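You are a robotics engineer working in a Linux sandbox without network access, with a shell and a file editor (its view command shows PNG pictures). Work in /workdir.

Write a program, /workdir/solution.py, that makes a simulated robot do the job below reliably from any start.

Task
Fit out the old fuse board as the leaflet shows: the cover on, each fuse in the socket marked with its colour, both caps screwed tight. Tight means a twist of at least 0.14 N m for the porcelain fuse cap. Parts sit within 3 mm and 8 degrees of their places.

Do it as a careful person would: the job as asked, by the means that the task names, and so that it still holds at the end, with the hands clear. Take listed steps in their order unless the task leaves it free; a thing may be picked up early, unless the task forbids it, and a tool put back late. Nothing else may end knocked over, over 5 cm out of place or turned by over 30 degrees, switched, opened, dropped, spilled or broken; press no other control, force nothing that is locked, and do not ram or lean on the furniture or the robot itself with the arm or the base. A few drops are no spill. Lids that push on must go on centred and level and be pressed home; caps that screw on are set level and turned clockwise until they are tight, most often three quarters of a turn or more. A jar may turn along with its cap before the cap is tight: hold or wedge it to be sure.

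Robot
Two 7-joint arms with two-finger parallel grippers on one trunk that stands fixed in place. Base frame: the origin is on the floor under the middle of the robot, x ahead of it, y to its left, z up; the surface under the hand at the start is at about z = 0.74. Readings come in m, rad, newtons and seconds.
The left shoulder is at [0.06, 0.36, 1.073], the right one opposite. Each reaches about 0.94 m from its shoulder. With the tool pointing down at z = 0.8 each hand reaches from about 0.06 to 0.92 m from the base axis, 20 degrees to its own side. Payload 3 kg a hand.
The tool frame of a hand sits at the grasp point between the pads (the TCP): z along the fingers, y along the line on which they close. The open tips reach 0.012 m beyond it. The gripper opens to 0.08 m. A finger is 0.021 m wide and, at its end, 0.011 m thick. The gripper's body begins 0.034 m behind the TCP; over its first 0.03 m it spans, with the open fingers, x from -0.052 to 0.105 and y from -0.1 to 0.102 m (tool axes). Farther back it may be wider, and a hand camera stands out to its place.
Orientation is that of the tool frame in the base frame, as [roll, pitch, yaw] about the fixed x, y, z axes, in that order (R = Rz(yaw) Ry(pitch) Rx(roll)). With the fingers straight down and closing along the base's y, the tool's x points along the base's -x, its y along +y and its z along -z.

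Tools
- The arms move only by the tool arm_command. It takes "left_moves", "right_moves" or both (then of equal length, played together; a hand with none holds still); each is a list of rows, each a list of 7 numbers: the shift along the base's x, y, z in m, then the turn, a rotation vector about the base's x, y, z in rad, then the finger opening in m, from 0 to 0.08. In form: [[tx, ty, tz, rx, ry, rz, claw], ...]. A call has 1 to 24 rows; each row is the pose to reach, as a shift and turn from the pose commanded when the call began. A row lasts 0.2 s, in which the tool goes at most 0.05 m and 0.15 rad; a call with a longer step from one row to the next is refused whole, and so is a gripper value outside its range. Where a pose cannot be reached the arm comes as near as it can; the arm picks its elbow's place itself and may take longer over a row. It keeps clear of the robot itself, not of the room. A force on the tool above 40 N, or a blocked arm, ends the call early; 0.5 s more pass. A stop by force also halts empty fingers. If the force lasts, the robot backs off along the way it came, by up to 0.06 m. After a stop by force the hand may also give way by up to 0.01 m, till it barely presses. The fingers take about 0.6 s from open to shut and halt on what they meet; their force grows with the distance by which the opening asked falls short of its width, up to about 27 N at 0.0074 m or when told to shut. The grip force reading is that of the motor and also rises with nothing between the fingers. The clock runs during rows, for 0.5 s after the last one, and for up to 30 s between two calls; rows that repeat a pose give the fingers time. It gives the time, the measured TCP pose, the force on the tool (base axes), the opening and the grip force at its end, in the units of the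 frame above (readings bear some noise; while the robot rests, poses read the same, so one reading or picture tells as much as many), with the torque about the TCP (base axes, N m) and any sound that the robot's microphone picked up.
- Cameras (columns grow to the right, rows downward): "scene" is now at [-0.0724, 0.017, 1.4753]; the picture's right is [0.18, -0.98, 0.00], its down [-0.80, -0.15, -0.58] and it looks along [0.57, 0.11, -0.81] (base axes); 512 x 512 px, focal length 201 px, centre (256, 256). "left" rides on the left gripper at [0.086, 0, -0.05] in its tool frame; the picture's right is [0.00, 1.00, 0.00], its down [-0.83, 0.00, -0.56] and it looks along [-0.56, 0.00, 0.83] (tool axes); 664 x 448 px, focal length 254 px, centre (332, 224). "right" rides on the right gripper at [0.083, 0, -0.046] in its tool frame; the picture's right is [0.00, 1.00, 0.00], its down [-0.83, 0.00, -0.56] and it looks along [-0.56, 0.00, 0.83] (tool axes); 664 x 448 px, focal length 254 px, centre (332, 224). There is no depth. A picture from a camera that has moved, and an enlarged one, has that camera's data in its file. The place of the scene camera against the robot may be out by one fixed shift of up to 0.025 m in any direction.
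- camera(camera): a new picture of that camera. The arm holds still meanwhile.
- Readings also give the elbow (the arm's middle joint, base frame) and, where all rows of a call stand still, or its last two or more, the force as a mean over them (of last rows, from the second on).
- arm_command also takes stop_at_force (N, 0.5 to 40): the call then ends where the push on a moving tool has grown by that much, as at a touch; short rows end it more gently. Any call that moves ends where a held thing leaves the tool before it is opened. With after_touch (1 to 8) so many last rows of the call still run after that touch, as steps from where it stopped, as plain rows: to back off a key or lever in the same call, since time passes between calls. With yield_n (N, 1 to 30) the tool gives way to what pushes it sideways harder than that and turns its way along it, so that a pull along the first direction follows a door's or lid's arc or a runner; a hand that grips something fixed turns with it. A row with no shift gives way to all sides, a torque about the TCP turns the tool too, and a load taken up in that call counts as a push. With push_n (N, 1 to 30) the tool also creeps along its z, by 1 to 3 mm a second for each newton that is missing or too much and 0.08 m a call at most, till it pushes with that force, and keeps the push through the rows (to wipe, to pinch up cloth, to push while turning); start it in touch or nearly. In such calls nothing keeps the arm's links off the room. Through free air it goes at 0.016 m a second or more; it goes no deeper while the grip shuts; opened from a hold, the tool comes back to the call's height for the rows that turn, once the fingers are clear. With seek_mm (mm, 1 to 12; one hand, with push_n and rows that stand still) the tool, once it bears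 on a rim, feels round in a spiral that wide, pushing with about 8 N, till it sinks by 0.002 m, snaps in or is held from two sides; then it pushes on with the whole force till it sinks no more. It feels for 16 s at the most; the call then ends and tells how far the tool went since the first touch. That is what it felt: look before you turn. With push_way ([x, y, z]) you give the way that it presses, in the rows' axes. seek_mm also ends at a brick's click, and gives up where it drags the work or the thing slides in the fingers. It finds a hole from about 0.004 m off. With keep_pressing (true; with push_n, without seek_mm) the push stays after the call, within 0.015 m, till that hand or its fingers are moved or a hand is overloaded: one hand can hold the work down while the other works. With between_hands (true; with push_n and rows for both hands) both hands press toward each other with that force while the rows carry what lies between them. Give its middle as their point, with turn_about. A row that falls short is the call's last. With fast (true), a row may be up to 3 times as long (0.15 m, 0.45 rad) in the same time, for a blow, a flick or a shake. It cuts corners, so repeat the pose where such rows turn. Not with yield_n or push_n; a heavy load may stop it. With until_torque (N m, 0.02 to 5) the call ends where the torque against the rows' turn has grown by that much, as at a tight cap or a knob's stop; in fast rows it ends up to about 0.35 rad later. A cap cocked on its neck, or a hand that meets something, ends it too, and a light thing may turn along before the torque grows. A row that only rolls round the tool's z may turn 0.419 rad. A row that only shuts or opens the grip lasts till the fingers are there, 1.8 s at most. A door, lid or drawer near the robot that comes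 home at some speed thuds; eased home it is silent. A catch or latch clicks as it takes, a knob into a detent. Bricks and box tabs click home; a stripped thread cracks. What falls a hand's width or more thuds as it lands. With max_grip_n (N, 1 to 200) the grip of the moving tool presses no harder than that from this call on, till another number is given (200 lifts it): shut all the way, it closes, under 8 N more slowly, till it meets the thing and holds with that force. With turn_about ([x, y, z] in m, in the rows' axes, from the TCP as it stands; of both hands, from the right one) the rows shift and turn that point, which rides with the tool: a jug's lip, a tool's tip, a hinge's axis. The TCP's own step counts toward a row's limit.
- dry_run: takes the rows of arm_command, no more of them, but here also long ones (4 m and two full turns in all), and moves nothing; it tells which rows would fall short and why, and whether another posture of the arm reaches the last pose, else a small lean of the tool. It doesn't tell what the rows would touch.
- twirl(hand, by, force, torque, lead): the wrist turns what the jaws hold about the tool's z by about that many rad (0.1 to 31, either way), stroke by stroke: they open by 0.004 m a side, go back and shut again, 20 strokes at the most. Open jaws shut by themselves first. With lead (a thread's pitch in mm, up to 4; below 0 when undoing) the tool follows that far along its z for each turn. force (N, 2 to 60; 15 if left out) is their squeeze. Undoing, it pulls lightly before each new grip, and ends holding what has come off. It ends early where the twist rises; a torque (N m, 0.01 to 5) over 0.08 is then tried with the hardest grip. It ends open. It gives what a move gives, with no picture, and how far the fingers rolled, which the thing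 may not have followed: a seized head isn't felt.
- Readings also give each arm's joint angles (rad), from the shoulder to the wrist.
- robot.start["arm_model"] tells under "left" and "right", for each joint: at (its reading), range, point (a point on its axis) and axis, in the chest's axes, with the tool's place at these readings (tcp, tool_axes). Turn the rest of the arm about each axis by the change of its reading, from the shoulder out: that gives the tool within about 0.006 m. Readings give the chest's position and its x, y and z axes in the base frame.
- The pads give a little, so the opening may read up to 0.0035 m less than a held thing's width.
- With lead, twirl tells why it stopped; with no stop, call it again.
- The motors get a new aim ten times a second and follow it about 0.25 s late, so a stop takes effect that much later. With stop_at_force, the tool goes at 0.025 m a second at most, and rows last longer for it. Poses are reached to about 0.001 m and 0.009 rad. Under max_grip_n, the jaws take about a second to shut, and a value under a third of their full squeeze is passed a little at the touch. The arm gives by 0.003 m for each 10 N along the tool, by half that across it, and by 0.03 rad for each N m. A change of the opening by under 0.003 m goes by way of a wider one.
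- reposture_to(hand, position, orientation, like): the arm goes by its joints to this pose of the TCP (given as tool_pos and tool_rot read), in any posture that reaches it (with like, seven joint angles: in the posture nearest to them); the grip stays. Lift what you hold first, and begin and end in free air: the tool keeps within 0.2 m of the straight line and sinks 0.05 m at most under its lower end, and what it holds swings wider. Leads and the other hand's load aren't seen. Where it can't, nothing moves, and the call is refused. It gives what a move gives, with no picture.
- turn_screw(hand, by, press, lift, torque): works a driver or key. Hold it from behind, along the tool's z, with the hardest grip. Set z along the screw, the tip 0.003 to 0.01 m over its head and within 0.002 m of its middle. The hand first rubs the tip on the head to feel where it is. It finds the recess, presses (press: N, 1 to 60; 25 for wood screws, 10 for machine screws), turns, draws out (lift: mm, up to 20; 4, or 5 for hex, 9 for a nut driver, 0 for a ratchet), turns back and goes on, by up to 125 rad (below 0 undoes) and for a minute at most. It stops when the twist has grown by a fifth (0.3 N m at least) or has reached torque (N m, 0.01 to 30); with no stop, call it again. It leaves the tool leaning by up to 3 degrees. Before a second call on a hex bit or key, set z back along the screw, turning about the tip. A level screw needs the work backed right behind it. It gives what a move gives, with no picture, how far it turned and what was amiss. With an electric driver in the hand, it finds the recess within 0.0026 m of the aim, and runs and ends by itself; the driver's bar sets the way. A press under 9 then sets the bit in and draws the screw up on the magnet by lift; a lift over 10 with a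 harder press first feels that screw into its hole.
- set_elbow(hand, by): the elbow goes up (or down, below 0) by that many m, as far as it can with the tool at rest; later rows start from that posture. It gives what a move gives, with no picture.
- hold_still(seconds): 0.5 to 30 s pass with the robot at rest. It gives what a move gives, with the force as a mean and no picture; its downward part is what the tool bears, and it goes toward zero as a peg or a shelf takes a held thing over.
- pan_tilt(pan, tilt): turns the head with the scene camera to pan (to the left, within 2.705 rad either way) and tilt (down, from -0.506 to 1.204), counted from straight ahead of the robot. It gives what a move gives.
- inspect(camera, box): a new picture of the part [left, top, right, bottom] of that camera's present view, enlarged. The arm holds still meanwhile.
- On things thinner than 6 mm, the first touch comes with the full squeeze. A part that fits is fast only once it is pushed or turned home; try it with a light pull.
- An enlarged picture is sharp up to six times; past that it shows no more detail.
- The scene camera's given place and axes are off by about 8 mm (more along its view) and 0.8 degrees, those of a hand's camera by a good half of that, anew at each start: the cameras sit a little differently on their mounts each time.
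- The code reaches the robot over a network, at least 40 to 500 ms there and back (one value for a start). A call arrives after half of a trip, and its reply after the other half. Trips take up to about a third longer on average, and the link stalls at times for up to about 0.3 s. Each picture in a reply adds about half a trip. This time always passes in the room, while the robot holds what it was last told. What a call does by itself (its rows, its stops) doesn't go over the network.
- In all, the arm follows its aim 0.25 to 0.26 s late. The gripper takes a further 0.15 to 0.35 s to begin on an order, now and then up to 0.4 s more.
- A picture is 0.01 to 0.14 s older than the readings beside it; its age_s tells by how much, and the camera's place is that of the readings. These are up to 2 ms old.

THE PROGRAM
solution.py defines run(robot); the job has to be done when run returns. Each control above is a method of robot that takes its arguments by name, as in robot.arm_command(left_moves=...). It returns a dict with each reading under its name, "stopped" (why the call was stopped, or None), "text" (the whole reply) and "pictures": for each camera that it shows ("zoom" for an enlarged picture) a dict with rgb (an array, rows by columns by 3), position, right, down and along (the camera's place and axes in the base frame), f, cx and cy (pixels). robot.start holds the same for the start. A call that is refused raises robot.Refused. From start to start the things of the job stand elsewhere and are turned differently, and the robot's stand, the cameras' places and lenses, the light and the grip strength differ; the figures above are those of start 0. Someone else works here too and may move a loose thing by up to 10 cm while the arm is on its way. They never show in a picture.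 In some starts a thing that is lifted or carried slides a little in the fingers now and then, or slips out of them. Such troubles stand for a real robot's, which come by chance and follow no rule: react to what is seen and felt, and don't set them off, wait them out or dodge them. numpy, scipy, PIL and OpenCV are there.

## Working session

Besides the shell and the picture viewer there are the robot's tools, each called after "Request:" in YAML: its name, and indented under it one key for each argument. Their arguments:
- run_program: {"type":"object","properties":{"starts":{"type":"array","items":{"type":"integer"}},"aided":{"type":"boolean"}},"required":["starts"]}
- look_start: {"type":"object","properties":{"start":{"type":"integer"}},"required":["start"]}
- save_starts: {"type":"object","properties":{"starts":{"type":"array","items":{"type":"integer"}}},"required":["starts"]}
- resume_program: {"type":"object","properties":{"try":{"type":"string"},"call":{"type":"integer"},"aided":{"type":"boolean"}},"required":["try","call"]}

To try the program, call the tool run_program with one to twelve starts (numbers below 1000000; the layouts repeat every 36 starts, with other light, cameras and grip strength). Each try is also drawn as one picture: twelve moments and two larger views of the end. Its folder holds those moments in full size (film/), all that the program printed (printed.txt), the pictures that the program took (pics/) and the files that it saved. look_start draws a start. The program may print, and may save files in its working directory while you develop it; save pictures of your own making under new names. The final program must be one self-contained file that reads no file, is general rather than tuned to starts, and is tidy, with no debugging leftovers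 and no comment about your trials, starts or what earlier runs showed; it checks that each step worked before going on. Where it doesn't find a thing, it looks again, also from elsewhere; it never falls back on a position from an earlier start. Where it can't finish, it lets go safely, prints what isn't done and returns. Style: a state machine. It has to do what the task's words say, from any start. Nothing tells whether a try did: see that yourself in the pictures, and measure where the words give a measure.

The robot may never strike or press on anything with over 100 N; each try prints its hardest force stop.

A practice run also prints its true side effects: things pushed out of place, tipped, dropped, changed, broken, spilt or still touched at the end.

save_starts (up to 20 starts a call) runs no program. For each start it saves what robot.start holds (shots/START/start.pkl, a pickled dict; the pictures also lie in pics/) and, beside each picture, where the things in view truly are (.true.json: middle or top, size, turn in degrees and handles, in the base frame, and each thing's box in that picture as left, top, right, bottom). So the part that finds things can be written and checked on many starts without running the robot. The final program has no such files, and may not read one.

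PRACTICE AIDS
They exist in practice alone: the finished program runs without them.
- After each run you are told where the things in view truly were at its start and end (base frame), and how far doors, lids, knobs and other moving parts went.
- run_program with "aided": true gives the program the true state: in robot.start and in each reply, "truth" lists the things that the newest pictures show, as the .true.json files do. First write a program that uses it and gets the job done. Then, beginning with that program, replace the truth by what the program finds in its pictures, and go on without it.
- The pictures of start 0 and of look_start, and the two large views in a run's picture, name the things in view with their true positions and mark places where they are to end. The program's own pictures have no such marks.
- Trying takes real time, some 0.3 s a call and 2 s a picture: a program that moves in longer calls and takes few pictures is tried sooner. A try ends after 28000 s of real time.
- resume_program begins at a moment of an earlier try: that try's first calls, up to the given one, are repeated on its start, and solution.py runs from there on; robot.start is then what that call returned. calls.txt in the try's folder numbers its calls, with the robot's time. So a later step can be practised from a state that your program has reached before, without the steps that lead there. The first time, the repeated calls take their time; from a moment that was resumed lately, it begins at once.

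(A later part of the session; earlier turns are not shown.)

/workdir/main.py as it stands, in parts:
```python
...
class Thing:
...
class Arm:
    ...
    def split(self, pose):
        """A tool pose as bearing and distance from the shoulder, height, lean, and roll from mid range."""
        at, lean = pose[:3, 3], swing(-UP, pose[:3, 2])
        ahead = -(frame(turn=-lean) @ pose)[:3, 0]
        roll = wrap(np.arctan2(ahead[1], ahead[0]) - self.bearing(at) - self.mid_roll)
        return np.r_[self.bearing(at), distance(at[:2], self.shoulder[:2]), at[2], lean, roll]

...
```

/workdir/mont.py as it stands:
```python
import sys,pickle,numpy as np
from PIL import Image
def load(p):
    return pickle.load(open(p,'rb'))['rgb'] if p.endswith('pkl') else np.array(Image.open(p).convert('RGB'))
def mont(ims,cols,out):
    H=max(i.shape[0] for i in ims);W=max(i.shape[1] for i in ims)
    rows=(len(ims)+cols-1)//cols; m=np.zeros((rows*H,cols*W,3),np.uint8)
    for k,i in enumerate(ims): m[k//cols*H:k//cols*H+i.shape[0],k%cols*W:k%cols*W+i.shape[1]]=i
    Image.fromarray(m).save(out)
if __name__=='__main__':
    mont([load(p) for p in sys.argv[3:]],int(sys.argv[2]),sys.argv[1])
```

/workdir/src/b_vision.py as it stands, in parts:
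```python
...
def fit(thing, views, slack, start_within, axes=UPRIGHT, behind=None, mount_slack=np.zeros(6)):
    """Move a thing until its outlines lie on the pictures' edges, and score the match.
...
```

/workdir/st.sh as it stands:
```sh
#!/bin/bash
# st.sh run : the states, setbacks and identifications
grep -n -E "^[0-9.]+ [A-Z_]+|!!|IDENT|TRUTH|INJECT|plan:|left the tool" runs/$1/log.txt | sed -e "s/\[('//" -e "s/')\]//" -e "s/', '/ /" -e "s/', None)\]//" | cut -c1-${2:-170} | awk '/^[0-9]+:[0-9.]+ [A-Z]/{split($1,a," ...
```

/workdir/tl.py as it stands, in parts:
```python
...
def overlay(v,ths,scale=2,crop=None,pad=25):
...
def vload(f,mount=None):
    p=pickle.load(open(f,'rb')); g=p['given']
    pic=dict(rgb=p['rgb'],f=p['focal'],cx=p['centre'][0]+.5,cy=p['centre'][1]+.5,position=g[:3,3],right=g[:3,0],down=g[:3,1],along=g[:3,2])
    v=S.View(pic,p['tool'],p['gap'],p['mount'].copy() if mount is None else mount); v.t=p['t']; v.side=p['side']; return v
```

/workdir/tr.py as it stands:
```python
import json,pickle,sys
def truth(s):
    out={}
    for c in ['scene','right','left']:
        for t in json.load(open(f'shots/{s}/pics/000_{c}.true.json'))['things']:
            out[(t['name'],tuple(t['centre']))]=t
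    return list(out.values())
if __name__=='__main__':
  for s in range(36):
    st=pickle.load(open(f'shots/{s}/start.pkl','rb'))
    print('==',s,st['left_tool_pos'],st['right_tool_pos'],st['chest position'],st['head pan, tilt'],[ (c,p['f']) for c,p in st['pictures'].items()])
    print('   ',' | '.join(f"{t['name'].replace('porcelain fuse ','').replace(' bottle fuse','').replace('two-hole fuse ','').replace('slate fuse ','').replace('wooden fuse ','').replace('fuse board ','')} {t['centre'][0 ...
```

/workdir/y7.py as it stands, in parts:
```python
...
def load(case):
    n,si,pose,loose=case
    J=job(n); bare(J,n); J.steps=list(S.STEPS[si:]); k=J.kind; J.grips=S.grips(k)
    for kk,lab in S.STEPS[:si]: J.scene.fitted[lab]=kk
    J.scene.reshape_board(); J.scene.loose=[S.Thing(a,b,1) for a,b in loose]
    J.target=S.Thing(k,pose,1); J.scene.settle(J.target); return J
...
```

```bash
cd /workdir; for s in 204 207 211; do echo == $s; ./st.sh 045_start$s 150; done
```

```text
== 204
1:FIND_BOARD 5:SURVEY 26:CHOOSE 27:PREPARE 
   plan: cost 0.97 right pick [ 0.305  0.579  0.759  0.     0.    -0.     1.286] gripcost 0.25 spot None
30:APPROACH 36:GRASP 
   48.8 arm_command 2 rows  pos [0.6112, -0.1849, 0.8181] gap 0.0001 F [-1.2, 0.7, -0.3] Tz -0.01 W-0.1 stopped in row 2 (right hand): the held 
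45:CARRY 
   !! Setback('the cover is not in the fingers')
47:RECOVER 51:SEARCH 
   IDENTIFY v13 at [ 0.586 -0.174  0.772] -> score 0.70 support 253 middle [ 0.592 -0.166  0.758] z-axis [0.017 0.002 1.   ] tilt 1
74:PREPARE 
   plan: cost 1.02 right pick [ 0.311  0.577  0.758 -0.002  0.017  0.    -1.872] gripcost 0.25 spot None
77:APPROACH 85:GRASP 94:CARRY 
   !! Setback('the board is not seen where it was')
98:RECOVER 103:CARRY 113:INSERT 124:CHECK 134:NEXT_STEP 135:CHOOSE 136:PREPARE 
   plan: cost 0.13 right pick [ 0.777  0.716  0.776  0.     0.    -0.     0.532] gripcost 0.00 spot None
139:APPROACH 145:GRASP 154:CARRY 164:INSERT 172:CHECK 182:NEXT_STEP 183:CHOOSE 184:PREPARE 
   plan: cost 2.30 right pick [ 0.724  0.54   0.791  0.173 -0.1    0.    -0.462] gripcost 1.30 spot None
187:APPROACH 193:GRASP 202:CARRY 212:INSERT 222:CHECK 232:NEXT_STEP 233:CHOOSE 234:PREPARE 
   plan: cost 0.11 right pick [ 0.193  0.735  0.759  0.    -0.     0.     0.069] gripcost 0.00 spot None
236:APPROACH 242:GRASP 251:CARRY 261:INSERT 269:CHECK 279:TIGHTEN 325:CHECK 336:NEXT_STEP 337:CHOOSE 338:PREPARE 
   plan: cost 0.41 right pick [ 0.862  0.691  0.759 -0.     0.     0.     2.279] gripcost 0.00 spot None
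341:APPROACH 347:GRASP 356:CARRY 367:INSERT 375:CHECK 385:TIGHTEN 433:CHECK 
   !! Setback('the board is not where it was')
439:RECOVER 442:SEARCH 
   IDENTIFY v55 at [ 0.676 -0.039  0.822] -> score 0.44 support -21 middle [ 0.677 -0.039  0.812] z-axis [-0.804 -0.39   0.449] tilt 63
   IDENTIFY v58 at [0.76  0.018 0.752] -> score 0.00 support 0 middle [0.765 0.032 0.75 ] z-axis [-0.573 -0.01   0.82 ] tilt 35
   IDENTIFY v61 at [0.487 0.051 0.77 ] -> score 0.17 support -163 middle [0.477 0.075 0.756] z-axis [ 0.369 -0.855  0.364] tilt 69
   IDENTIFY v67 at [0.766 0.075 0.752] -> score 0.13 support -154 middle [0.763 0.06  0.743] z-axis [-0.431 -0.391  0.813] tilt 36
   IDENTIFY v70 at [ 0.679 -0.309  0.752] -> score 0.00 support 0 middle [ 0.675 -0.324  0.737] z-axis [0.392 0.639 0.661] tilt 49
   IDENTIFY v73 at [ 1.    -0.45   0.752] -> score 0.30 support -81 middle [ 0.999 -0.453  0.746] z-axis [-0.634 -0.221  0.741] tilt 42
   IDENTIFY v79 at [ 0.799 -0.03   0.762] -> score 0.12 support -105 middle [ 0.776 -0.031  0.766] z-axis [-0.68  -0.621  0.39 ] tilt 67
   IDENTIFY v82 at [0.595 0.003 0.762] -> score 0.16 support -147 middle [0.619 0.005 0.745] z-axis [-0.315 -0.182  0.931] tilt 21
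   IDENTIFY v85 at [0.469 0.087 0.77 ] -> score 0.18 support -156 middle [0.478 0.076 0.752] z-axis [ 0.329 -0.812  0.482] tilt 61
   IDENTIFY v91 at [0.754 0.009 0.792] -> score 0.00 support 0 middle [0.    0.    0.016] z-axis [0. 0. 1.] tilt 0
   IDENTIFY v94 at [0.415 0.123 0.77 ] -> score 0.15 support -162 middle [0.426 0.122 0.758] z-axis [-0.65  -0.244  0.72 ] tilt 44
   IDENTIFY v97 at [0.628 0.543 0.77 ] -> score 0.00 support 0 middle [0.614 0.555 0.779] z-axis [ 0.058  0.398 -0.916] tilt 156
   IDENTIFY v103 at [ 0.757 -0.024  0.802] -> score 0.00 support 0 middle [0.    0.    0.016] z-axis [0. 0. 1.] tilt 0
   IDENTIFY v106 at [ 0.514 -0.159  0.77 ] -> score 0.00 support 0 middle [ 0.518 -0.169  0.751] z-axis [-0.695  0.077  0.715] tilt 44
   IDENTIFY v109 at [0.541 0.45  0.762] -> score 0.05 support -184 middle [0.53  0.469 0.743] z-axis [-0.487 -0.351  0.8  ] tilt 37
   IDENTIFY v115 at [ 0.715 -0.009  0.782] -> score 0.00 support 0 middle [0.    0.    0.016] z-axis [0. 0. 1.] tilt 0
   IDENTIFY v118 at [ 0.766 -0.411  0.752] -> score 0.00 support 0 middle [ 0.762 -0.426  0.748] z-axis [-0.784 -0.119  0.609] tilt 52
   IDENTIFY v121 at [ 0.793 -0.459  0.77 ] -> score 0.00 support 0 middle [ 0.808 -0.477  0.756] z-axis [-0.879  0.001  0.477] tilt 62
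   IDENTIFY v127 at [ 0.634 -0.3    0.752] -> score 0.00 support 0 middle [ 0.638 -0.289  0.737] z-axis [0.218 0.672 0.708] tilt 45
   IDENTIFY v130 at [ 0.604 -0.27   0.752] -> score 0.00 support 0 middle [ 0.607 -0.248  0.744] z-axis [-0.629  0.268  0.73 ] tilt 43
   IDENTIFY v133 at [ 0.535 -0.201  0.752] -> score 0.00 support 0 middle [ 0.535 -0.198  0.734] z-axis [ 0.557 -0.611 -0.563] tilt 124
   IDENTIFY v139 at [ 0.448 -0.093  0.752] -> score 0.00 support 0 middle [ 0.459 -0.108  0.737] z-axis [0.599 0.685 0.414] tilt 66
   IDENTIFY v142 at [0.334 0.    0.752] -> score 0.05 support -212 middle [ 0.318 -0.001  0.725] z-axis [ 0.022 -0.814  0.58 ] tilt 55
   IDENTIFY v145 at [0.433 0.135 0.752] -> score 0.14 support -173 middle [0.425 0.121 0.76 ] z-axis [-0.642 -0.231  0.731] tilt 43
   !! Setback('the cap is nowhere to be seen')
819:RECOVER 822:SEARCH 
   IDENTIFY v151 at [0.421 0.123 0.752] -> score 0.15 support -158 middle [0.426 0.122 0.759] z-axis [-0.644 -0.199  0.738] tilt 42
   IDENTIFY v154 at [0.49  0.057 0.762] -> score 0.18 support -157 middle [0.477 0.075 0.753] z-axis [ 0.36  -0.843  0.399] tilt 66
   IDENTIFY v157 at [0.394 0.315 0.77 ] -> score 0.00 support 0 middle [0.379 0.323 0.785] z-axis [-0.099 -0.207  0.973] tilt 13
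   IDENTIFY v160 at [ 0.672 -0.041  0.809] -> score 0.19 support -211 middle [ 0.673 -0.04   0.811] z-axis [ 0.93   0.313 -0.195] tilt 101
   IDENTIFY v166 at [ 0.697 -0.036  0.802] -> score 0.42 support -30 middle [ 0.677 -0.039  0.811] z-axis [-0.813 -0.353  0.462] tilt 62
   IDENTIFY v169 at [0.754 0.015 0.752] -> score 0.00 support 0 middle [0.77  0.031 0.748] z-axis [-0.544 -0.018  0.839] tilt 33
   IDENTIFY v172 at [ 1.    -0.45   0.752] -> score 0.28 support -88 middle [ 1.002 -0.452  0.743] z-axis [-0.624  0.278  0.731] tilt 43
   IDENTIFY v178 at [0.469 0.087 0.77 ] -> score 0.18 support -155 middle [0.478 0.076 0.752] z-axis [ 0.313 -0.824  0.473] tilt 62
   IDENTIFY v181 at [ 0.811 -0.012  0.752] -> score 0.00 support 0 middle [ 0.785 -0.003  0.731] z-axis [-0.581  0.581  0.57 ] tilt 55
   IDENTIFY v184 at [ 0.799 -0.03   0.762] -> score 0.11 support -110 middle [ 0.779 -0.027  0.761] z-axis [-0.66  -0.355  0.662] tilt 49
   IDENTIFY v190 at [0.757 0.069 0.762] -> score 0.14 support -141 middle [0.762 0.05  0.749] z-axis [-0.431 -0.586  0.687] tilt 47
   IDENTIFY v193 at [0.739 0.009 0.802] -> score 0.00 support 0 middle [0.    0.    0.016] z-axis [0. 0. 1.] tilt 0
   IDENTIFY v196 at [0.628 0.543 0.77 ] -> score 0.00 support 0 middle [0.614 0.557 0.77 ] z-axis [-0.1   -0.343  0.934] tilt 21
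   IDENTIFY v202 at [0.595 0.    0.762] -> score 0.13 support -159 middle [0.619 0.005 0.744] z-axis [-0.349 -0.151  0.925] tilt 22
   IDENTIFY v205 at [ 0.76  -0.027  0.802] -> score 0.00 support 0 middle [0.    0.    0.016] z-axis [0. 0. 1.] tilt 0
   IDENTIFY v208 at [ 0.628 -0.093  0.762] -> score 0.08 support -173 middle [ 0.629 -0.075  0.762] z-axis [-0.696 -0.042  0.717] tilt 44
   IDENTIFY v214 at [ 0.712 -0.003  0.782] -> score 0.00 support 0 middle [0.    0.    0.016] z-axis [0. 0. 1.] tilt 0
   IDENTIFY v217 at [ 0.793 -0.456  0.77 ] -> score 0.00 support 0 middle [ 0.81  -0.476  0.755] z-axis [-0.829 -0.044  0.557] tilt 56
   IDENTIFY v220 at [ 0.772 -0.417  0.752] -> score 0.00 support 0 middle [ 0.772 -0.432  0.748] z-axis [-0.755 -0.164  0.635] tilt 51
   IDENTIFY v226 at [ 0.625 -0.291  0.752] -> score 0.04 support -196 middle [ 0.638 -0.301  0.738] z-axis [-0.622 -0.322  0.714] tilt 44
   IDENTIFY v229 at [ 0.589 -0.255  0.752] -> score 0.00 support 0 middle [ 0.581 -0.24   0.744] z-axis [-0.72   0.058  0.691] tilt 46
   IDENTIFY v232 at [ 0.685 -0.354  0.752] -> score 0.00 support 0 middle [ 0.67  -0.362  0.767] z-axis [-0.755 -0.164  0.635] tilt 51
   IDENTIFY v238 at [0.289 0.066 0.752] -> score 0.13 support -191 middle [0.298 0.058 0.733] z-axis [-0.428 -0.825  0.368] tilt 68
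   IDENTIFY v241 at [ 0.451 -0.096  0.752] -> score 0.00 support 0 middle [ 0.447 -0.111  0.756] z-axis [0.259 0.815 0.519] tilt 59
   IDENTIFY v244 at [ 0.559 -0.207  0.752] -> score 0.00 support 0 middle [ 0.551 -0.192  0.728] z-axis [-0.506  0.595  0.625] tilt 51
   !! Setback('the cap is nowhere to be seen')
1192:GIVE_UP 1193:FINISH 

== 207
1:FIND_BOARD 3:SURVEY 24:CHOOSE 25:PREPARE 
   plan: cost 1.26 right pick [ 0.212  0.8    0.766  0.285 -0.092  0.     0.261] gripcost 0.90 spot None
27:APPROACH 33:GRASP 42:CARRY 52:INSERT 63:CHECK 73:NEXT_STEP 74:CHOOSE 75:PREPARE 
   plan: cost 0.14 right pick [ 0.741  0.74   0.776  0.     0.    -0.     1.092] gripcost 0.00 spot None
78:APPROACH 84:GRASP 93:CARRY 103:INSERT 111:CHECK 121:NEXT_STEP 122:CHOOSE 123:PREPARE 
   plan: cost 0.16 right pick [ 0.363  0.525  0.776  0.    -0.     0.     0.16 ] gripcost 0.00 spot None
126:APPROACH 132:GRASP 141:CARRY 151:INSERT 159:CHECK 169:NEXT_STEP 170:CHOOSE 171:PREPARE 
   plan: cost 0.12 right pick [ 0.884  0.642  0.759  0.     0.    -0.     0.163] gripcost 0.00 spot None
174:APPROACH 180:GRASP 189:CARRY 199:INSERT 207:CHECK 217:TIGHTEN 271:CHECK 282:NEXT_STEP 283:CHOOSE 284:PREPARE 
   plan: cost 0.97 right pick [ 0.595  0.769  0.759  0.    -0.     0.    -1.119] gripcost 0.00 spot None
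287:APPROACH 293:GRASP 302:CARRY 312:INSERT 320:CHECK 
   !! Setback('the board is not where it was')
326:RECOVER 329:SEARCH 
   IDENTIFY v43 at [ 0.667 -0.084  0.832] -> score 0.82 support 138 middle [ 0.668 -0.082  0.818] z-axis [-0.03  -0.034  0.999] tilt 3
354:CHECK 365:TIGHTEN 411:CHECK 
   !! Setback('the board is not where it was')
417:RECOVER 420:SEARCH 
   IDENTIFY v53 at [ 0.67  -0.081  0.822] -> score 0.25 support -172 middle [ 0.667 -0.082  0.814] z-axis [-0.196  0.34  -0.92 ] tilt 157
   IDENTIFY v56 at [0.46  0.006 0.752] -> score 0.14 support -179 middle [0.455 0.003 0.746] z-axis [ 0.6   -0.596  0.533] tilt 58
   IDENTIFY v59 at [ 0.967 -0.486  0.752] -> score 0.31 support -75 middle [ 0.964 -0.489  0.745] z-axis [-0.626 -0.148  0.765] tilt 40
   IDENTIFY v65 at [0.67  0.036 0.752] -> score 0.12 support -81 middle [0.643 0.026 0.756] z-axis [-0.552  0.087  0.829] tilt 34
   IDENTIFY v68 at [0.613 0.027 0.772] -> score 0.10 support -110 middle [0.64  0.03  0.748] z-axis [-0.256 -0.364  0.895] tilt 26
   IDENTIFY v71 at [0.646 0.201 0.77 ] -> score 0.14 support -163 middle [0.651 0.202 0.756] z-axis [-0.376 -0.379  0.846] tilt 32
   IDENTIFY v77 at [ 0.721 -0.105  0.752] -> score 0.15 support -110 middle [ 0.708 -0.119  0.767] z-axis [-0.658 -0.007  0.753] tilt 41
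   IDENTIFY v80 at [0.622 0.012 0.782] -> score 0.07 support -112 middle [0.641 0.027 0.762] z-axis [-0.141 -0.643  0.753] tilt 41
   IDENTIFY v83 at [ 0.703 -0.048  0.762] -> score 0.79 support 11 middle [ 0.68  -0.071  0.779] z-axis [-0.377  0.069  0.923] tilt 23
   IDENTIFY v89 at [0.385 0.087 0.762] -> score 0.29 support -122 middle [0.373 0.082 0.755] z-axis [-0.696 -0.7   -0.16 ] tilt 99
   IDENTIFY v92 at [0.655 0.279 0.77 ] -> score 0.07 support -208 middle [0.663 0.263 0.788] z-axis [-0.294 -0.163  0.942] tilt 20
   IDENTIFY v95 at [0.607 0.525 0.77 ] -> score 0.00 support 0 middle [0.592 0.539 0.774] z-axis [-0.41  -0.898  0.161] tilt 81
   IDENTIFY v101 at [0.655 0.012 0.792] -> score 0.00 support 0 middle [ 0.649 -0.008  0.789] z-axis [-0.298 -0.745  0.597] tilt 53
   IDENTIFY v104 at [0.643 0.219 0.752] -> score 0.14 support -160 middle [0.656 0.208 0.749] z-axis [-0.348 -0.318  0.882] tilt 28
   IDENTIFY v107 at [0.679 0.183 0.752] -> score 0.14 support -156 middle [0.696 0.179 0.751] z-axis [-0.34  -0.39   0.856] tilt 31
   IDENTIFY v113 at [ 0.664 -0.081  0.802] -> score 0.48 support -7 middle [ 0.671 -0.081  0.809] z-axis [-0.547 -0.213  0.81 ] tilt 36
   IDENTIFY v116 at [ 0.7   -0.003  0.752] -> score 0.12 support -69 middle [0.676 0.008 0.736] z-axis [-0.829  0.237  0.507] tilt 60
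   IDENTIFY v119 at [ 0.661 -0.15   0.832] -> score 0.11 support -212 middle [ 0.667 -0.137  0.851] z-axis [-0.76   0.089  0.644] tilt 50
   IDENTIFY v125 at [ 0.634 -0.135  0.752] -> score 0.10 support -174 middle [ 0.627 -0.14   0.748] z-axis [-0.467 -0.296  0.833] tilt 34
   IDENTIFY v128 at [ 0.505 -0.252  0.762] -> score 0.00 support 0 middle [ 0.49  -0.263  0.747] z-axis [ 0.099  0.207 -0.973] tilt 167
   IDENTIFY v131 at [ 0.802 -0.54   0.752] -> score 0.13 support -189 middle [ 0.783 -0.547  0.74 ] z-axis [-0.735  0.677 -0.037] tilt 92
   IDENTIFY v137 at [0.574 0.012 0.752] -> score 0.10 support -181 middle [ 0.579 -0.002  0.757] z-axis [-0.592 -0.465  0.658] tilt 49
   IDENTIFY v140 at [ 0.622 -0.162  0.762] -> score 0.12 support -162 middle [ 0.629 -0.147  0.755] z-axis [-0.491  0.135  0.861] tilt 31
   IDENTIFY v143 at [0.457 0.03  0.762] -> score 0.23 support -147 middle [0.44  0.017 0.751] z-axis [-0.687 -0.701 -0.19 ] tilt 101
   !! Setback('the cap is nowhere to be seen')
787:RECOVER 790:SEARCH 
   IDENTIFY v149 at [0.463 0.015 0.752] -> score 0.15 support -158 middle [0.46  0.027 0.744] z-axis [-0.25  -0.388  0.887] tilt 27
   IDENTIFY v152 at [0.637 0.195 0.77 ] -> score 0.20 support -135 middle [0.645 0.207 0.759] z-axis [-0.362 -0.397  0.844] tilt 32
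   IDENTIFY v155 at [0.658 0.267 0.762] -> score 0.07 support -188 middle [0.675 0.276 0.769] z-axis [-0.271 -0.392  0.879] tilt 28
   IDENTIFY v158 at [ 0.668 -0.084  0.809] -> score 0.50 support 1 middle [ 0.672 -0.083  0.809] z-axis [-0.558 -0.137  0.818] tilt 35
   IDENTIFY v164 at [ 0.7   -0.069  0.772] -> score 1.00 support 12 middle [ 0.682 -0.076  0.781] z-axis [ 0.428 -0.025 -0.903] tilt 155
   IDENTIFY v167 at [0.673 0.033 0.752] -> score 0.12 support -92 middle [0.663 0.02  0.749] z-axis [-0.71  -0.112  0.695] tilt 46
   IDENTIFY v170 at [ 0.97  -0.489  0.752] -> score 0.34 support -69 middle [ 0.963 -0.487  0.746] z-axis [-0.387  0.544  0.745] tilt 42
   IDENTIFY v176 at [0.622 0.012 0.782] -> score 0.09 support -103 middle [0.641 0.028 0.759] z-axis [-0.291 -0.579  0.762] tilt 40
   IDENTIFY v179 at [ 0.721 -0.105  0.752] -> score 0.16 support -96 middle [ 0.706 -0.117  0.771] z-axis [-0.354 -0.531  0.77 ] tilt 40
   IDENTIFY v182 at [ 0.703 -0.048  0.762] -> score 1.00 support 9 middle [ 0.678 -0.065  0.775] z-axis [-0.374 -0.097  0.922] tilt 23
   IDENTIFY v188 at [0.385 0.087 0.762] -> score 0.24 support -148 middle [0.373 0.082 0.757] z-axis [-0.687 -0.709 -0.16 ] tilt 99
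   IDENTIFY v191 at [0.664 0.006 0.792] -> score 0.00 support 0 middle [0.    0.    0.016] z-axis [0. 0. 1.] tilt 0
   IDENTIFY v194 at [0.673 0.303 0.77 ] -> score 0.10 support -181 middle [0.693 0.297 0.744] z-axis [-0.235 -0.139  0.962] tilt 16
   IDENTIFY v200 at [0.643 0.216 0.762] -> score 0.13 support -161 middle [0.654 0.208 0.75 ] z-axis [-0.362 -0.303  0.882] tilt 28
   IDENTIFY v203 at [ 0.643 -0.027  0.772] -> score 0.00 support 0 middle [ 0.658 -0.027  0.785] z-axis [-0.371 -0.095  0.924] tilt 22
   IDENTIFY v206 at [0.679 0.183 0.752] -> score 0.15 support -153 middle [0.694 0.179 0.751] z-axis [-0.323 -0.39   0.862] tilt 30
   IDENTIFY v212 at [ 0.7   -0.003  0.752] -> score 0.13 support -59 middle [0.673 0.006 0.734] z-axis [-0.452  0.449  0.771] tilt 40
   IDENTIFY v215 at [ 0.67  -0.039  0.782] -> score 0.00 support 0 middle [0.    0.    0.016] z-axis [0. 0. 1.] tilt 0
   IDENTIFY v218 at [ 0.661 -0.144  0.832] -> score 0.14 support -196 middle [ 0.663 -0.135  0.851] z-axis [-0.244 -0.522  0.818] tilt 35
   IDENTIFY v224 at [ 0.634 -0.135  0.752] -> score 0.13 support -158 middle [ 0.628 -0.14   0.749] z-axis [-0.217 -0.426  0.879] tilt 29
   IDENTIFY v227 at [ 0.502 -0.249  0.762] -> score 0.04 support -202 middle [ 0.488 -0.26   0.748] z-axis [-0.513  0.127  0.849] tilt 32
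   IDENTIFY v230 at [ 0.805 -0.543  0.752] -> score 0.14 support -183 middle [ 0.785 -0.546  0.738] z-axis [-0.739  0.673 -0.043] tilt 92
   IDENTIFY v236 at [ 0.31  -0.033  0.752] -> score 0.22 support -140 middle [ 0.303 -0.014  0.728] z-axis [-0.685 -0.715 -0.141] tilt 98
   IDENTIFY v239 at [0.571 0.012 0.752] -> score 0.11 support -174 middle [ 0.574 -0.009  0.763] z-axis [-0.144 -0.86   0.489] tilt 61
   IDENTIFY v242 at [ 0.619 -0.159  0.762] -> score 0.12 support -154 middle [ 0.63  -0.141  0.748] z-axis [-0.475  0.096  0.875] tilt 29
   !! Setback('the cap is nowhere to be seen')
1176:GIVE_UP 1177:FINISH 

== 211
1:FIND_BOARD 4:SURVEY 25:CHOOSE 26:PREPARE 
   plan: cost 0.90 right pick [ 0.598  0.581  0.759 -0.    -0.     0.    -1.535] gripcost 0.00 spot None
29:APPROACH 35:GRASP 44:CARRY 54:INSERT 65:CHECK 75:NEXT_STEP 76:CHOOSE 77:PREPARE 
   plan: cost 0.31 right pick [ 1.12   0.707  0.776  0.     0.    -0.     0.189] gripcost 0.00 spot None
80:APPROACH 86:GRASP 95:CARRY 105:INSERT 113:CHECK 123:SEAT 131:CHECK 142:SEAT 150:CHECK 161:NEXT_STEP 162:CHOOSE 163:PREPARE 
   plan: cost 0.15 right pick [ 0.787  0.757  0.776  0.    -0.     0.    -0.002] gripcost 0.00 spot None
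166:APPROACH 172:GRASP 181:CARRY 191:INSERT 199:CHECK 209:NEXT_STEP 210:CHOOSE 211:PREPARE 
   plan: cost 0.30 right pick [ 0.712  0.67   0.759  0.    -0.     0.     0.074] gripcost 0.00 spot None
214:APPROACH 
   !! Setback('the cap is not where it was seen')
219:RECOVER 223:SEARCH 
   IDENTIFY v34 at [0.49  0.018 0.762] -> score 0.68 support 94 middle [0.49  0.016 0.756] z-axis [-0.013  0.003  1.   ] tilt 1
245:PREPARE 
   plan: cost 0.36 right pick [ 0.718  0.571  0.758 -0.003 -0.013  0.     0.342] gripcost 0.00 spot None
248:APPROACH 254:GRASP 263:CARRY 273:INSERT 281:CHECK 291:TIGHTEN 339:CHECK 350:NEXT_STEP 351:CHOOSE 352:PREPARE 
   plan: cost 0.47 right pick [ 0.898  0.526  0.761  0.173 -0.1    0.    -0.637] gripcost 0.30 spot None
355:APPROACH 361:GRASP 370:CARRY 380:INSERT 388:CHECK 
   !! Setback('the board is not where it was')
394:RECOVER 397:SEARCH 
   IDENTIFY v54 at [ 0.763 -0.162  0.832] -> score 0.76 support 109 middle [ 0.764 -0.162  0.817] z-axis [-0.053 -0.021  0.998] tilt 3
420:CHECK 
   !! Setback('the board is not where it was')
426:RECOVER 429:SEARCH 
   IDENTIFY v62 at [ 0.763 -0.165  0.832] -> score 0.83 support 138 middle [ 0.764 -0.162  0.817] z-axis [-0.074 -0.018  0.997] tilt 4
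453:CHECK 
   !! Setback('the board is not where it was')
459:RECOVER 462:SEARCH 
   IDENTIFY v70 at [ 0.763 -0.162  0.832] -> score 0.78 support 115 middle [ 0.764 -0.162  0.816] z-axis [-0.075  0.011  0.997] tilt 4
486:CHECK 497:TIGHTEN 572:CHECK 
   !! Setback('the board is not where it was')
578:RECOVER 581:SEARCH 
   IDENTIFY v80 at [ 0.766 -0.162  0.822] -> score 0.23 support -209 middle [ 0.764 -0.163  0.816] z-axis [ 0.43  -0.054 -0.901] tilt 154
   IDENTIFY v83 at [ 0.964 -0.417  0.752] -> score 0.26 support -98 middle [ 0.967 -0.418  0.743] z-axis [-0.693  0.106  0.713] tilt 45
   IDENTIFY v86 at [0.463 0.075 0.752] -> score 0.22 support -145 middle [0.447 0.08  0.747] z-axis [-0.675 -0.689 -0.263] tilt 105
   IDENTIFY v92 at [ 0.856 -0.156  0.752] -> score 0.00 support 0 middle [ 0.842 -0.146  0.76 ] z-axis [ 0.051  0.782 -0.622] tilt 128
   IDENTIFY v95 at [ 0.742 -0.381  0.752] -> score 0.00 support 0 middle [ 0.727 -0.392  0.737] z-axis [0.739 0.554 0.383] tilt 67
   IDENTIFY v98 at [ 0.553 -0.189  0.752] -> score 0.00 support 0 middle [ 0.538 -0.186  0.735] z-axis [0.359 0.628 0.69 ] tilt 46
   IDENTIFY v104 at [ 0.832 -0.033  0.752] -> score 0.10 support -118 middle [ 0.821 -0.051  0.738] z-axis [-0.497 -0.484  0.72 ] tilt 44
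   IDENTIFY v107 at [ 0.619 -0.264  0.752] -> score 0.04 support -210 middle [ 0.605 -0.283  0.756] z-axis [-0.498 -0.508  0.703] tilt 45
   IDENTIFY v110 at [0.448 0.099 0.77 ] -> score 0.15 support -167 middle [0.441 0.112 0.752] z-axis [ 0.266 -0.797  0.543] tilt 57
   IDENTIFY v116 at [0.385 0.162 0.762] -> score 0.13 support -172 middle [0.389 0.156 0.761] z-axis [-0.675 -0.216  0.706] tilt 45
   IDENTIFY v119 at [0.367 0.168 0.752] -> score 0.21 support -152 middle [0.372 0.157 0.74 ] z-axis [-0.7   -0.708 -0.095] tilt 95
   IDENTIFY v122 at [0.751 0.648 0.752] -> score 0.08 support -182 middle [0.737 0.675 0.754] z-axis [-0.93  -0.118  0.347] tilt 70
   IDENTIFY v128 at [ 0.844 -0.114  0.792] -> score 0.20 support -55 middle [ 0.83  -0.129  0.787] z-axis [ 0.493  0.176 -0.852] tilt 148
   IDENTIFY v131 at [ 0.49  -0.117  0.752] -> score 0.00 support 0 middle [ 0.475 -0.132  0.744] z-axis [0.259 0.815 0.519] tilt 59
   IDENTIFY v134 at [0.535 0.492 0.77 ] -> score 0.00 support 0 middle [0.52  0.508 0.785] z-axis [-0.581 -0.301  0.756] tilt 41
   IDENTIFY v140 at [ 0.88  -0.123  0.762] -> score 0.11 support -99 middle [ 0.868 -0.11   0.75 ] z-axis [-0.659 -0.112  0.744] tilt 42
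   IDENTIFY v143 at [ 0.814 -0.036  0.762] -> score 0.11 support -142 middle [ 0.83  -0.055  0.751] z-axis [-0.173 -0.758  0.629] tilt 51
   IDENTIFY v146 at [ 0.871 -0.06   0.762] -> score 0.00 support 0 middle [ 0.847 -0.075  0.743] z-axis [-0.863 -0.038  0.504] tilt 60
   IDENTIFY v152 at [ 0.739 -0.225  0.762] -> score 0.07 support -159 middle [ 0.733 -0.198  0.756] z-axis [-0.446 -0.206  0.871] tilt 29
   IDENTIFY v155 at [ 0.763 -0.162  0.802] -> score 0.44 support -21 middle [ 0.769 -0.161  0.811] z-axis [-0.843 -0.28   0.459] tilt 63
   IDENTIFY v158 at [ 0.688 -0.126  0.752] -> score 0.10 support -171 middle [ 0.696 -0.135  0.75 ] z-axis [-0.508  0.206  0.836] tilt 33
   IDENTIFY v164 at [ 0.448 -0.096  0.752] -> score 0.00 support 0 middle [ 0.463 -0.107  0.737] z-axis [0.655 0.4   0.641] tilt 50
   IDENTIFY v167 at [0.385 0.138 0.77 ] -> score 0.19 support -182 middle [0.381 0.152 0.748] z-axis [-0.531 -0.687 -0.496] tilt 120
   IDENTIFY v170 at [0.427 0.234 0.752] -> score 0.00 support 0 middle [0.412 0.219 0.737] z-axis [ 0.161  0.302 -0.94 ] tilt 160
   !! Setback('the cap is nowhere to be seen')
952:RECOVER 955:SEARCH 
   IDENTIFY v176 at [0.376 0.159 0.752] -> score 0.14 support -172 middle [0.39  0.155 0.761] z-axis [-0.718 -0.141  0.681] tilt 47
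   IDENTIFY v179 at [0.457 0.084 0.762] -> score 0.15 support -193 middle [0.446 0.101 0.76 ] z-axis [ 0.504 -0.848  0.166] tilt 80
   IDENTIFY v182 at [0.4   0.399 0.77 ] -> score 0.00 support 0 middle [0.411 0.414 0.785] z-axis [-0.155 -0.079  0.985] tilt 10
   IDENTIFY v185 at [ 0.763 -0.164  0.809] -> score 0.22 support -212 middle [ 0.765 -0.163  0.814] z-axis [ 0.407  0.019 -0.913] tilt 156
   IDENTIFY v191 at [ 0.814 -0.039  0.762] -> score 0.12 support -102 middle [ 0.829 -0.068  0.739] z-axis [-0.44  -0.327  0.836] tilt 33
   IDENTIFY v194 at [ 0.838 -0.144  0.762] -> score 0.00 support 0 middle [ 0.827 -0.136  0.777] z-axis [-0.31   0.374  0.874] tilt 29
   IDENTIFY v197 at [ 0.964 -0.417  0.752] -> score 0.27 support -96 middle [ 0.967 -0.417  0.743] z-axis [-0.686 -0.113  0.719] tilt 44
   IDENTIFY v203 at [ 0.832 -0.03   0.752] -> score 0.11 support -137 middle [ 0.827 -0.045  0.744] z-axis [-0.375 -0.462  0.804] tilt 37
   IDENTIFY v206 at [ 0.676 -0.138  0.762] -> score 0.09 support -175 middle [ 0.701 -0.144  0.752] z-axis [-0.47  -0.269  0.841] tilt 33
   IDENTIFY v209 at [ 0.868 -0.141  0.762] -> score 0.00 support 0 middle [ 0.846 -0.129  0.774] z-axis [ 0.65   0.13  -0.749] tilt 139
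   IDENTIFY v215 at [0.424 0.114 0.77 ] -> score 0.17 support -182 middle [0.437 0.112 0.755] z-axis [ 0.532 -0.824  0.192] tilt 79
   IDENTIFY v218 at [0.724 0.648 0.762] -> score 0.07 support -159 middle [0.715 0.666 0.763] z-axis [-0.467 -0.501  0.729] tilt 43
   IDENTIFY v221 at [0.751 0.648 0.752] -> score 0.10 support -150 middle [0.774 0.633 0.755] z-axis [-0.03  -0.933  0.358] tilt 69
   IDENTIFY v227 at [ 0.847 -0.117  0.792] -> score 0.00 support 0 middle [0.    0.    0.016] z-axis [0. 0. 1.] tilt 0
   IDENTIFY v230 at [ 0.817 -0.099  0.822] -> score 0.00 support 0 middle [0.    0.    0.016] z-axis [0. 0. 1.] tilt 0
   IDENTIFY v233 at [ 0.85  -0.165  0.762] -> score 0.00 support 0 middle [ 0.837 -0.144  0.761] z-axis [-0.08   0.785 -0.614] tilt 128
   IDENTIFY v239 at [ 0.88  -0.12   0.762] -> score 0.12 support -87 middle [ 0.869 -0.113  0.75 ] z-axis [-0.717  0.153  0.68 ] tilt 47
   IDENTIFY v242 at [ 0.784 -0.063  0.782] -> score 0.13 support -136 middle [ 0.796 -0.081  0.767] z-axis [-0.455 -0.871  0.187] tilt 79
   IDENTIFY v245 at [ 0.871 -0.063  0.762] -> score 0.00 support 0 middle [ 0.847 -0.076  0.746] z-axis [-0.581 -0.344  0.737] tilt 42
   IDENTIFY v251 at [ 0.739 -0.225  0.762] -> score 0.07 support -154 middle [ 0.734 -0.198  0.756] z-axis [-0.471 -0.194  0.86 ] tilt 31
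   IDENTIFY v254 at [ 0.694 -0.36   0.752] -> score 0.00 support 0 middle [ 0.679 -0.375  0.737] z-axis [-0.614 -0.023  0.789] tilt 38
   IDENTIFY v257 at [ 0.661 -0.33   0.752] -> score 0.00 support 0 middle [ 0.646 -0.345  0.737] z-axis [-0.528 -0.013  0.849] tilt 32
   IDENTIFY v263 at [0.379 0.141 0.77 ] -> score 0.13 support -195 middle [0.393 0.155 0.759] z-axis [-0.824  0.189  0.534] tilt 58
   IDENTIFY v266 at [ 0.442 -0.087  0.752] -> score 0.00 support 0 middle [ 0.457 -0.102  0.737] z-axis [0.655 0.4   0.641] tilt 50
   IDENTIFY v269 at [ 0.541 -0.189  0.752] -> score 0.00 support 0 middle [ 0.526 -0.174  0.737] z-axis [-0.606  0.409  0.683] tilt 47
   !! Setback('the cap is nowhere to be seen')
1331:GIVE_UP 1332:FINISH 
```

```bash
cd /workdir; cat ov.py devlib.py y3.py
```

```text
# overlay: python3 ov.py out.png  run:vNNN:kind:x,y,z[,yaw] ...
import sys
from tl import *
def one(spec):
    parts=spec.split(':'); v=vload(f'runs/{parts[0]}/v{int(parts[1]):03d}.pkl')
    if len(parts)==2: return np.uint8(v.rgb)
    c=[float(x) for x in parts[3].split(',')]
    th=S.Thing(parts[2].replace('_',' '),S.frame(c[:3],(0,0,np.radians(c[3]) if len(c)>3 else 0)))
    im=overlay(v,[th],1); im[v.masked>0]=im[v.masked>0]*0.7
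    return im
if __name__=='__main__': mont([one(s) for s in sys.argv[3:]],int(sys.argv[2]),sys.argv[1])
import numpy as np, pickle
from scipy.spatial.transform import Rotation as Rot
from PIL import Image
def pose(r,h): return np.array(r[h+'_tool_pos']), Rot.from_euler('xyz',r[h+'_tool_rot'])
def down(yaw,tilt=0): return Rot.from_euler('z',yaw)*Rot.from_rotvec([0,-tilt,0])*Rot.from_euler('xyz',[np.pi,0,np.pi])
class A:
    def __init__(s,robot):
        s.robot=robot; s.r=robot.start if "left_tool_pos" in robot.start else robot.hold_still(seconds=0.5); s.cmd={h:pose(s.r,h) for h in('left','right')}; s.g={h:0.08 for h in('left','right')}; s.n=0
    def move(s,h,p,R=None,g=None,step=0.045,hold=0,**k):
        p0,R0=s.cmd[h]
        if R is None: R=R0
        if g is None: g=s.g[h]
        d=np.array(p)-p0; rv=(R*R0.inv()).as_rotvec()
        n=int(max(1,np.ceil(np.linalg.norm(d)/step),np.ceil(np.linalg.norm(rv)/0.14)))
        n=min(n,24-hold)
        rows=[list(d*(i+1)/n)+list(rv*(i+1)/n)+[g] for i in range(n)]
        rows+=[rows[-1]]*hold
        s.r=s.robot.arm_command(**{h+'_moves':rows},**k)
        s.g[h]=g
        s.cmd[h]=(np.array(p,float),R)
        if s.r['stopped'] or k.get('push_n'): s.cmd[h]=pose(s.r,h)
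        return s.r
    def show(s,h,tag=''):
        r=s.r; p,R=pose(r,h)
        extra=[l for l in r['text'].split('\n') if not l.startswith(('left_','right_','chest','head','t:')) and 'joints allow' not in l]
        print(tag,'t',r['t'],p,'err',np.round((p-s.cmd[h][0])*1000,1),np.round((R*s.cmd[h][1].inv()).as_rotvec(),3),'F',r[h+'_ft_force'],'T',r[h+'_ft_torque'],'op',r[h+'_opening'],r[h+'_gripper_force'],extra and ' '.join(extra)[:260].replace('the commanded pose now lies on the row','').replace('the force on the tool changed by as much as was asked','FORCE'))
    def pic(s,h,name,pt=None,zoom=4,full=True):
        out=None
        if full:
            r=s.robot.camera(camera=h); p=dict(r['pictures'][h]); p['reading']={k:v for k,v in r.items() if k not in('pictures',)}; save(p,name); s.last=p
        if pt is not None:
            p=s.last; v=np.array(pt)-p['position']; u=p['cx']+p['f']*v@p['right']/(v@p['along']); w=p['cy']+p['f']*v@p['down']/(v@p['along'])
            W,H=664/zoom,448/zoom; u=min(max(u,W/2),664-W/2); w=min(max(w,H/2),448-H/2)
            r=s.robot.inspect(camera=h,box=[int(u-W/2),int(w-H/2),int(u+W/2),int(w+H/2)]); p=dict(r['pictures']['zoom']); p['reading']={k:v for k,v in r.items() if k not in('pictures',)}; save(p,name+'z')
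    def look(s,h,pt,yaw,tilt,dist):
        R=down(yaw,tilt); cam=np.array([0.085,0,-0.048]); al=np.array([-0.563,0,0.826])
        return s.move(h,np.array(pt)-R.apply(cam+al*dist),R,hold=2)
def save(p,name):
    pickle.dump(p,open(name+'.pkl','wb'))
def tru(r,name):
    return [t for t in r['truth'] if name in t['name']]
class B(A):
    def go(s,h,p,R=None,g=None,step=0.03,fine=0,**k):
        q,Q=pose(s.r,h)
        if R is None: R=s.cmd[h][1]
        if g is None: g=s.g[h]
        p=np.array(p,float)
        for i in range(1+(6 if fine else 0)):
            q,Q=pose(s.r,h); e=p-q; w=(R*Q.inv()).as_rotvec()
            if i and np.linalg.norm(e[:2])<fine and abs(e[2])<0.001: break
            if i: e=e*0.7; w=w*(np.linalg.norm(w)>0.008)
            n=min(24,int(max(np.linalg.norm(e)/step,np.linalg.norm(w)/0.12))+1)
            s.r=s.robot.arm_command(**{h+'_moves':[list(map(float,np.r_[e*(j+1)/n,w*(j+1)/n,g])) for j in range(n)]},**k)
            if s.r['stopped']: break
        s.g[h]=g; s.cmd[h]=(p,R); return s.r
    def grip(s,h,g,n=1,**k):
        s.r=s.robot.arm_command(**{h+'_moves':[[0,0,0,0,0,0,g]]*n},**k); s.g[h]=g
    def rel(s,h,rows,**k):
        s.r=s.robot.arm_command(**{h+'_moves':[list(map(float,r))+[s.g[h]] for r in rows]},**k)
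    def pic(s,h,name,pt=None,zoom=4,full=True):
        r=s.robot.camera(camera=h); p=dict(r['pictures'][h]); p['reading']={k:v for k,v in s.r.items() if k not in('pictures',)}; p['hand']=h; save(p,name)
        if pt is not None:
            v=np.array(pt)-p['position']; u=p['cx']+p['f']*v@p['right']/(v@p['along']); w=p['cy']+p['f']*v@p['down']/(v@p['along'])
            W,H=664/zoom,448/zoom; u=min(max(u,W/2),664-W/2); w=min(max(w,H/2),448-H/2)
            r=s.robot.inspect(camera=h,box=[int(u-W/2),int(w-H/2),int(u+W/2),int(w+H/2)]); q=dict(r['pictures']['zoom']); q['reading']=p['reading']; q['hand']=h; save(q,name+'z')
import sys
from tl import *
ims=[]
for spec in sys.argv[1:]:
    run,n=spec.split(':'); n=int(n); d=pickle.load(open(f'runs/{run}/id{n:03d}.pkl','rb'))
    for k in range(3):
        v=vload(f'runs/{run}/v{n+k:03d}.pkl'); im=overlay(v,[S.Thing(d['kind'],d['found'])],3,crop=True,pad=14); ims.append(cv2.resize(im,(420,420),interpolation=cv2.INTER_AREA))
mont(ims,3,'o.png')
```

```bash
cd /workdir; cat tl.py; grep -n -B12 -A1 "board is not" runs/045_start204/log.txt | cut -c1-170 | grep -E "v0|!!"; grep -n -B6 -A1 "board is not" runs/045_start207/log.txt runs/045_start211/log.txt | cut -c1-170 | grep -E "v0|!!"
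```

```text
import pickle,numpy as np,cv2,json,time
from scipy.spatial.transform import Rotation
import main as S
from tr import truth
from mont import mont
np.set_printoptions(precision=2,suppress=True,linewidth=200)
KIND={'slate fuse board':'board','two-hole fuse cover':'cover','red bottle fuse':'red fuse','green bottle fuse':'green fuse','porcelain fuse cap':'cap','wooden fuse stand':'stand'}
def toolpose(r,h): return S.frame(r[h+'_tool_pos'],Rotation.from_euler('xyz',r[h+'_tool_rot']).as_rotvec())
def startview(s,h):
    st=pickle.load(open(f'shots/{s}/start.pkl','rb'))
    return S.View(st['pictures'][h],toolpose(st,h),st[h+'_opening'],np.zeros(6))
def pklview(f,mount):
    p=pickle.load(open(f,'rb')); r=p['reading']; h=p.get('hand','right')
    if h+'_tool_pos' in r: return S.View(p,toolpose(r,h),r[h+'_opening'],mount)
    v=S.View(p,np.eye(4),0.08,mount)
    cam=np.eye(4); cam[:3,:3]=np.array([[0,1,0],[-.8267,0,-.5625],[-.5625,0,.8267]]).T; cam[:3,3]=(0.0864,0,-0.05); v.tool=v.given@np.linalg.inv(cam); return v
def things(s):
    return [S.Thing(KIND[t['name']],S.frame((*t['centre'][:2],S.TABLE),(0,0,np.radians(t['yaw'])))) for t in truth(s) if t['name'] in KIND]
def overlay(v,ths,scale=2,crop=None,pad=25):
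    im=cv2.resize(np.uint8(v.rgb),None,fx=scale,fy=scale,interpolation=cv2.INTER_CUBIC); allp=[]
    for th in ths:
        pts,n,seen,cl=v.edges(th,2); px=v.project(S.apply(th.pose,pts)); allp.append(px)
        for p,q,c in zip(px,seen,cl):
            good=c>0.5 and np.linalg.norm(p-q)<1.3
            cv2.circle(im,tuple(np.int32(((p+.5)*scale-.5)*16)),16,(0,255,255) if good else (255,0,255),-1,cv2.LINE_AA,4)
    if crop:
        a=np.vstack(allp); lo=np.maximum((a.min(0)-pad)*scale,0).astype(int); hi=((a.max(0)+pad)*scale).astype(int); im=im[lo[1]:hi[1],lo[0]:hi[0]]
    return im
def vload(f,mount=None):
    p=pickle.load(open(f,'rb')); g=p['given']
    pic=dict(rgb=p['rgb'],f=p['focal'],cx=p['centre'][0]+.5,cy=p['centre'][1]+.5,position=g[:3,3],right=g[:3,0],down=g[:3,1],along=g[:3,2])
    v=S.View(pic,p['tool'],p['gap'],p['mount'].copy() if mount is None else mount); v.t=p['t']; v.side=p['side']; return v
88-    v017 zoom
96-    v018 whole
97:  !! Setback('the board is not seen where it was')
435-    v050 whole
437-    v051 whole
438:  !! Setback('the board is not where it was')
runs/045_start207/log.txt-322-    v038 whole
runs/045_start207/log.txt-324-    v039 whole
runs/045_start207/log.txt:325:  !! Setback('the board is not where it was')
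runs/045_start207/log.txt-413-    v048 whole
runs/045_start207/log.txt-415-    v049 whole
runs/045_start207/log.txt:416:  !! Setback('the board is not where it was')
runs/045_start211/log.txt-390-    v049 whole
runs/045_start211/log.txt-392-    v050 whole
runs/045_start211/log.txt:393:  !! Setback('the board is not where it was')
runs/045_start211/log.txt-422-    v057 whole
runs/045_start211/log.txt-424-    v058 whole
runs/045_start211/log.txt:425:  !! Setback('the board is not where it was')
runs/045_start211/log.txt-455-    v065 whole
runs/045_start211/log.txt-457-    v066 whole
runs/045_start211/log.txt:458:  !! Setback('the board is not where it was')
runs/045_start211/log.txt-574-    v075 whole
runs/045_start211/log.txt-576-    v076 whole
runs/045_start211/log.txt:577:  !! Setback('the board is not where it was')
```

```bash
cd /workdir; export OMP_NUM_THREADS=1 OPENBLAS_NUM_THREADS=1; cat > z1.py <<'EOF'
import sys
from tl import *
ims=[]
for spec in sys.argv[1:]:
    run,ns=spec.split(':'); ns=[int(n) for n in ns.split(',')]
    vs=[vload(f'runs/{run}/v{n:03d}.pkl') for n in ns]
    for v in vs: v.mount=vs[0].mount
    p=pickle.load(open(f'runs/{run}/v{ns[0]:03d}.pkl','rb'))
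    pose,shape=p['board']
    b=S.fit(S.Thing('board',pose,shape=shape),vs,S.FLAT,0.008)
    print(spec,'score',round(b.score,3),'support',round(b.support),'moved',(b.at-pose[:3,3])*1000)
    for v in vs: ims.append(overlay(v,[b],1))
mont(ims,2,'o.png')
EOF
python3 z1.py 045_start204:50,51 045_start207:48,49 045_start211:75,76
```

```text
045_start204:50,51 score 0.599 support 163 moved [-0.2  -0.15  0.  ]
045_start207:48,49 score 0.586 support 139 moved [ 0.61 -0.29  0.  ]
045_start211:75,76 score 0.587 support 141 moved [-0.05 -0.84  0.  ]
```

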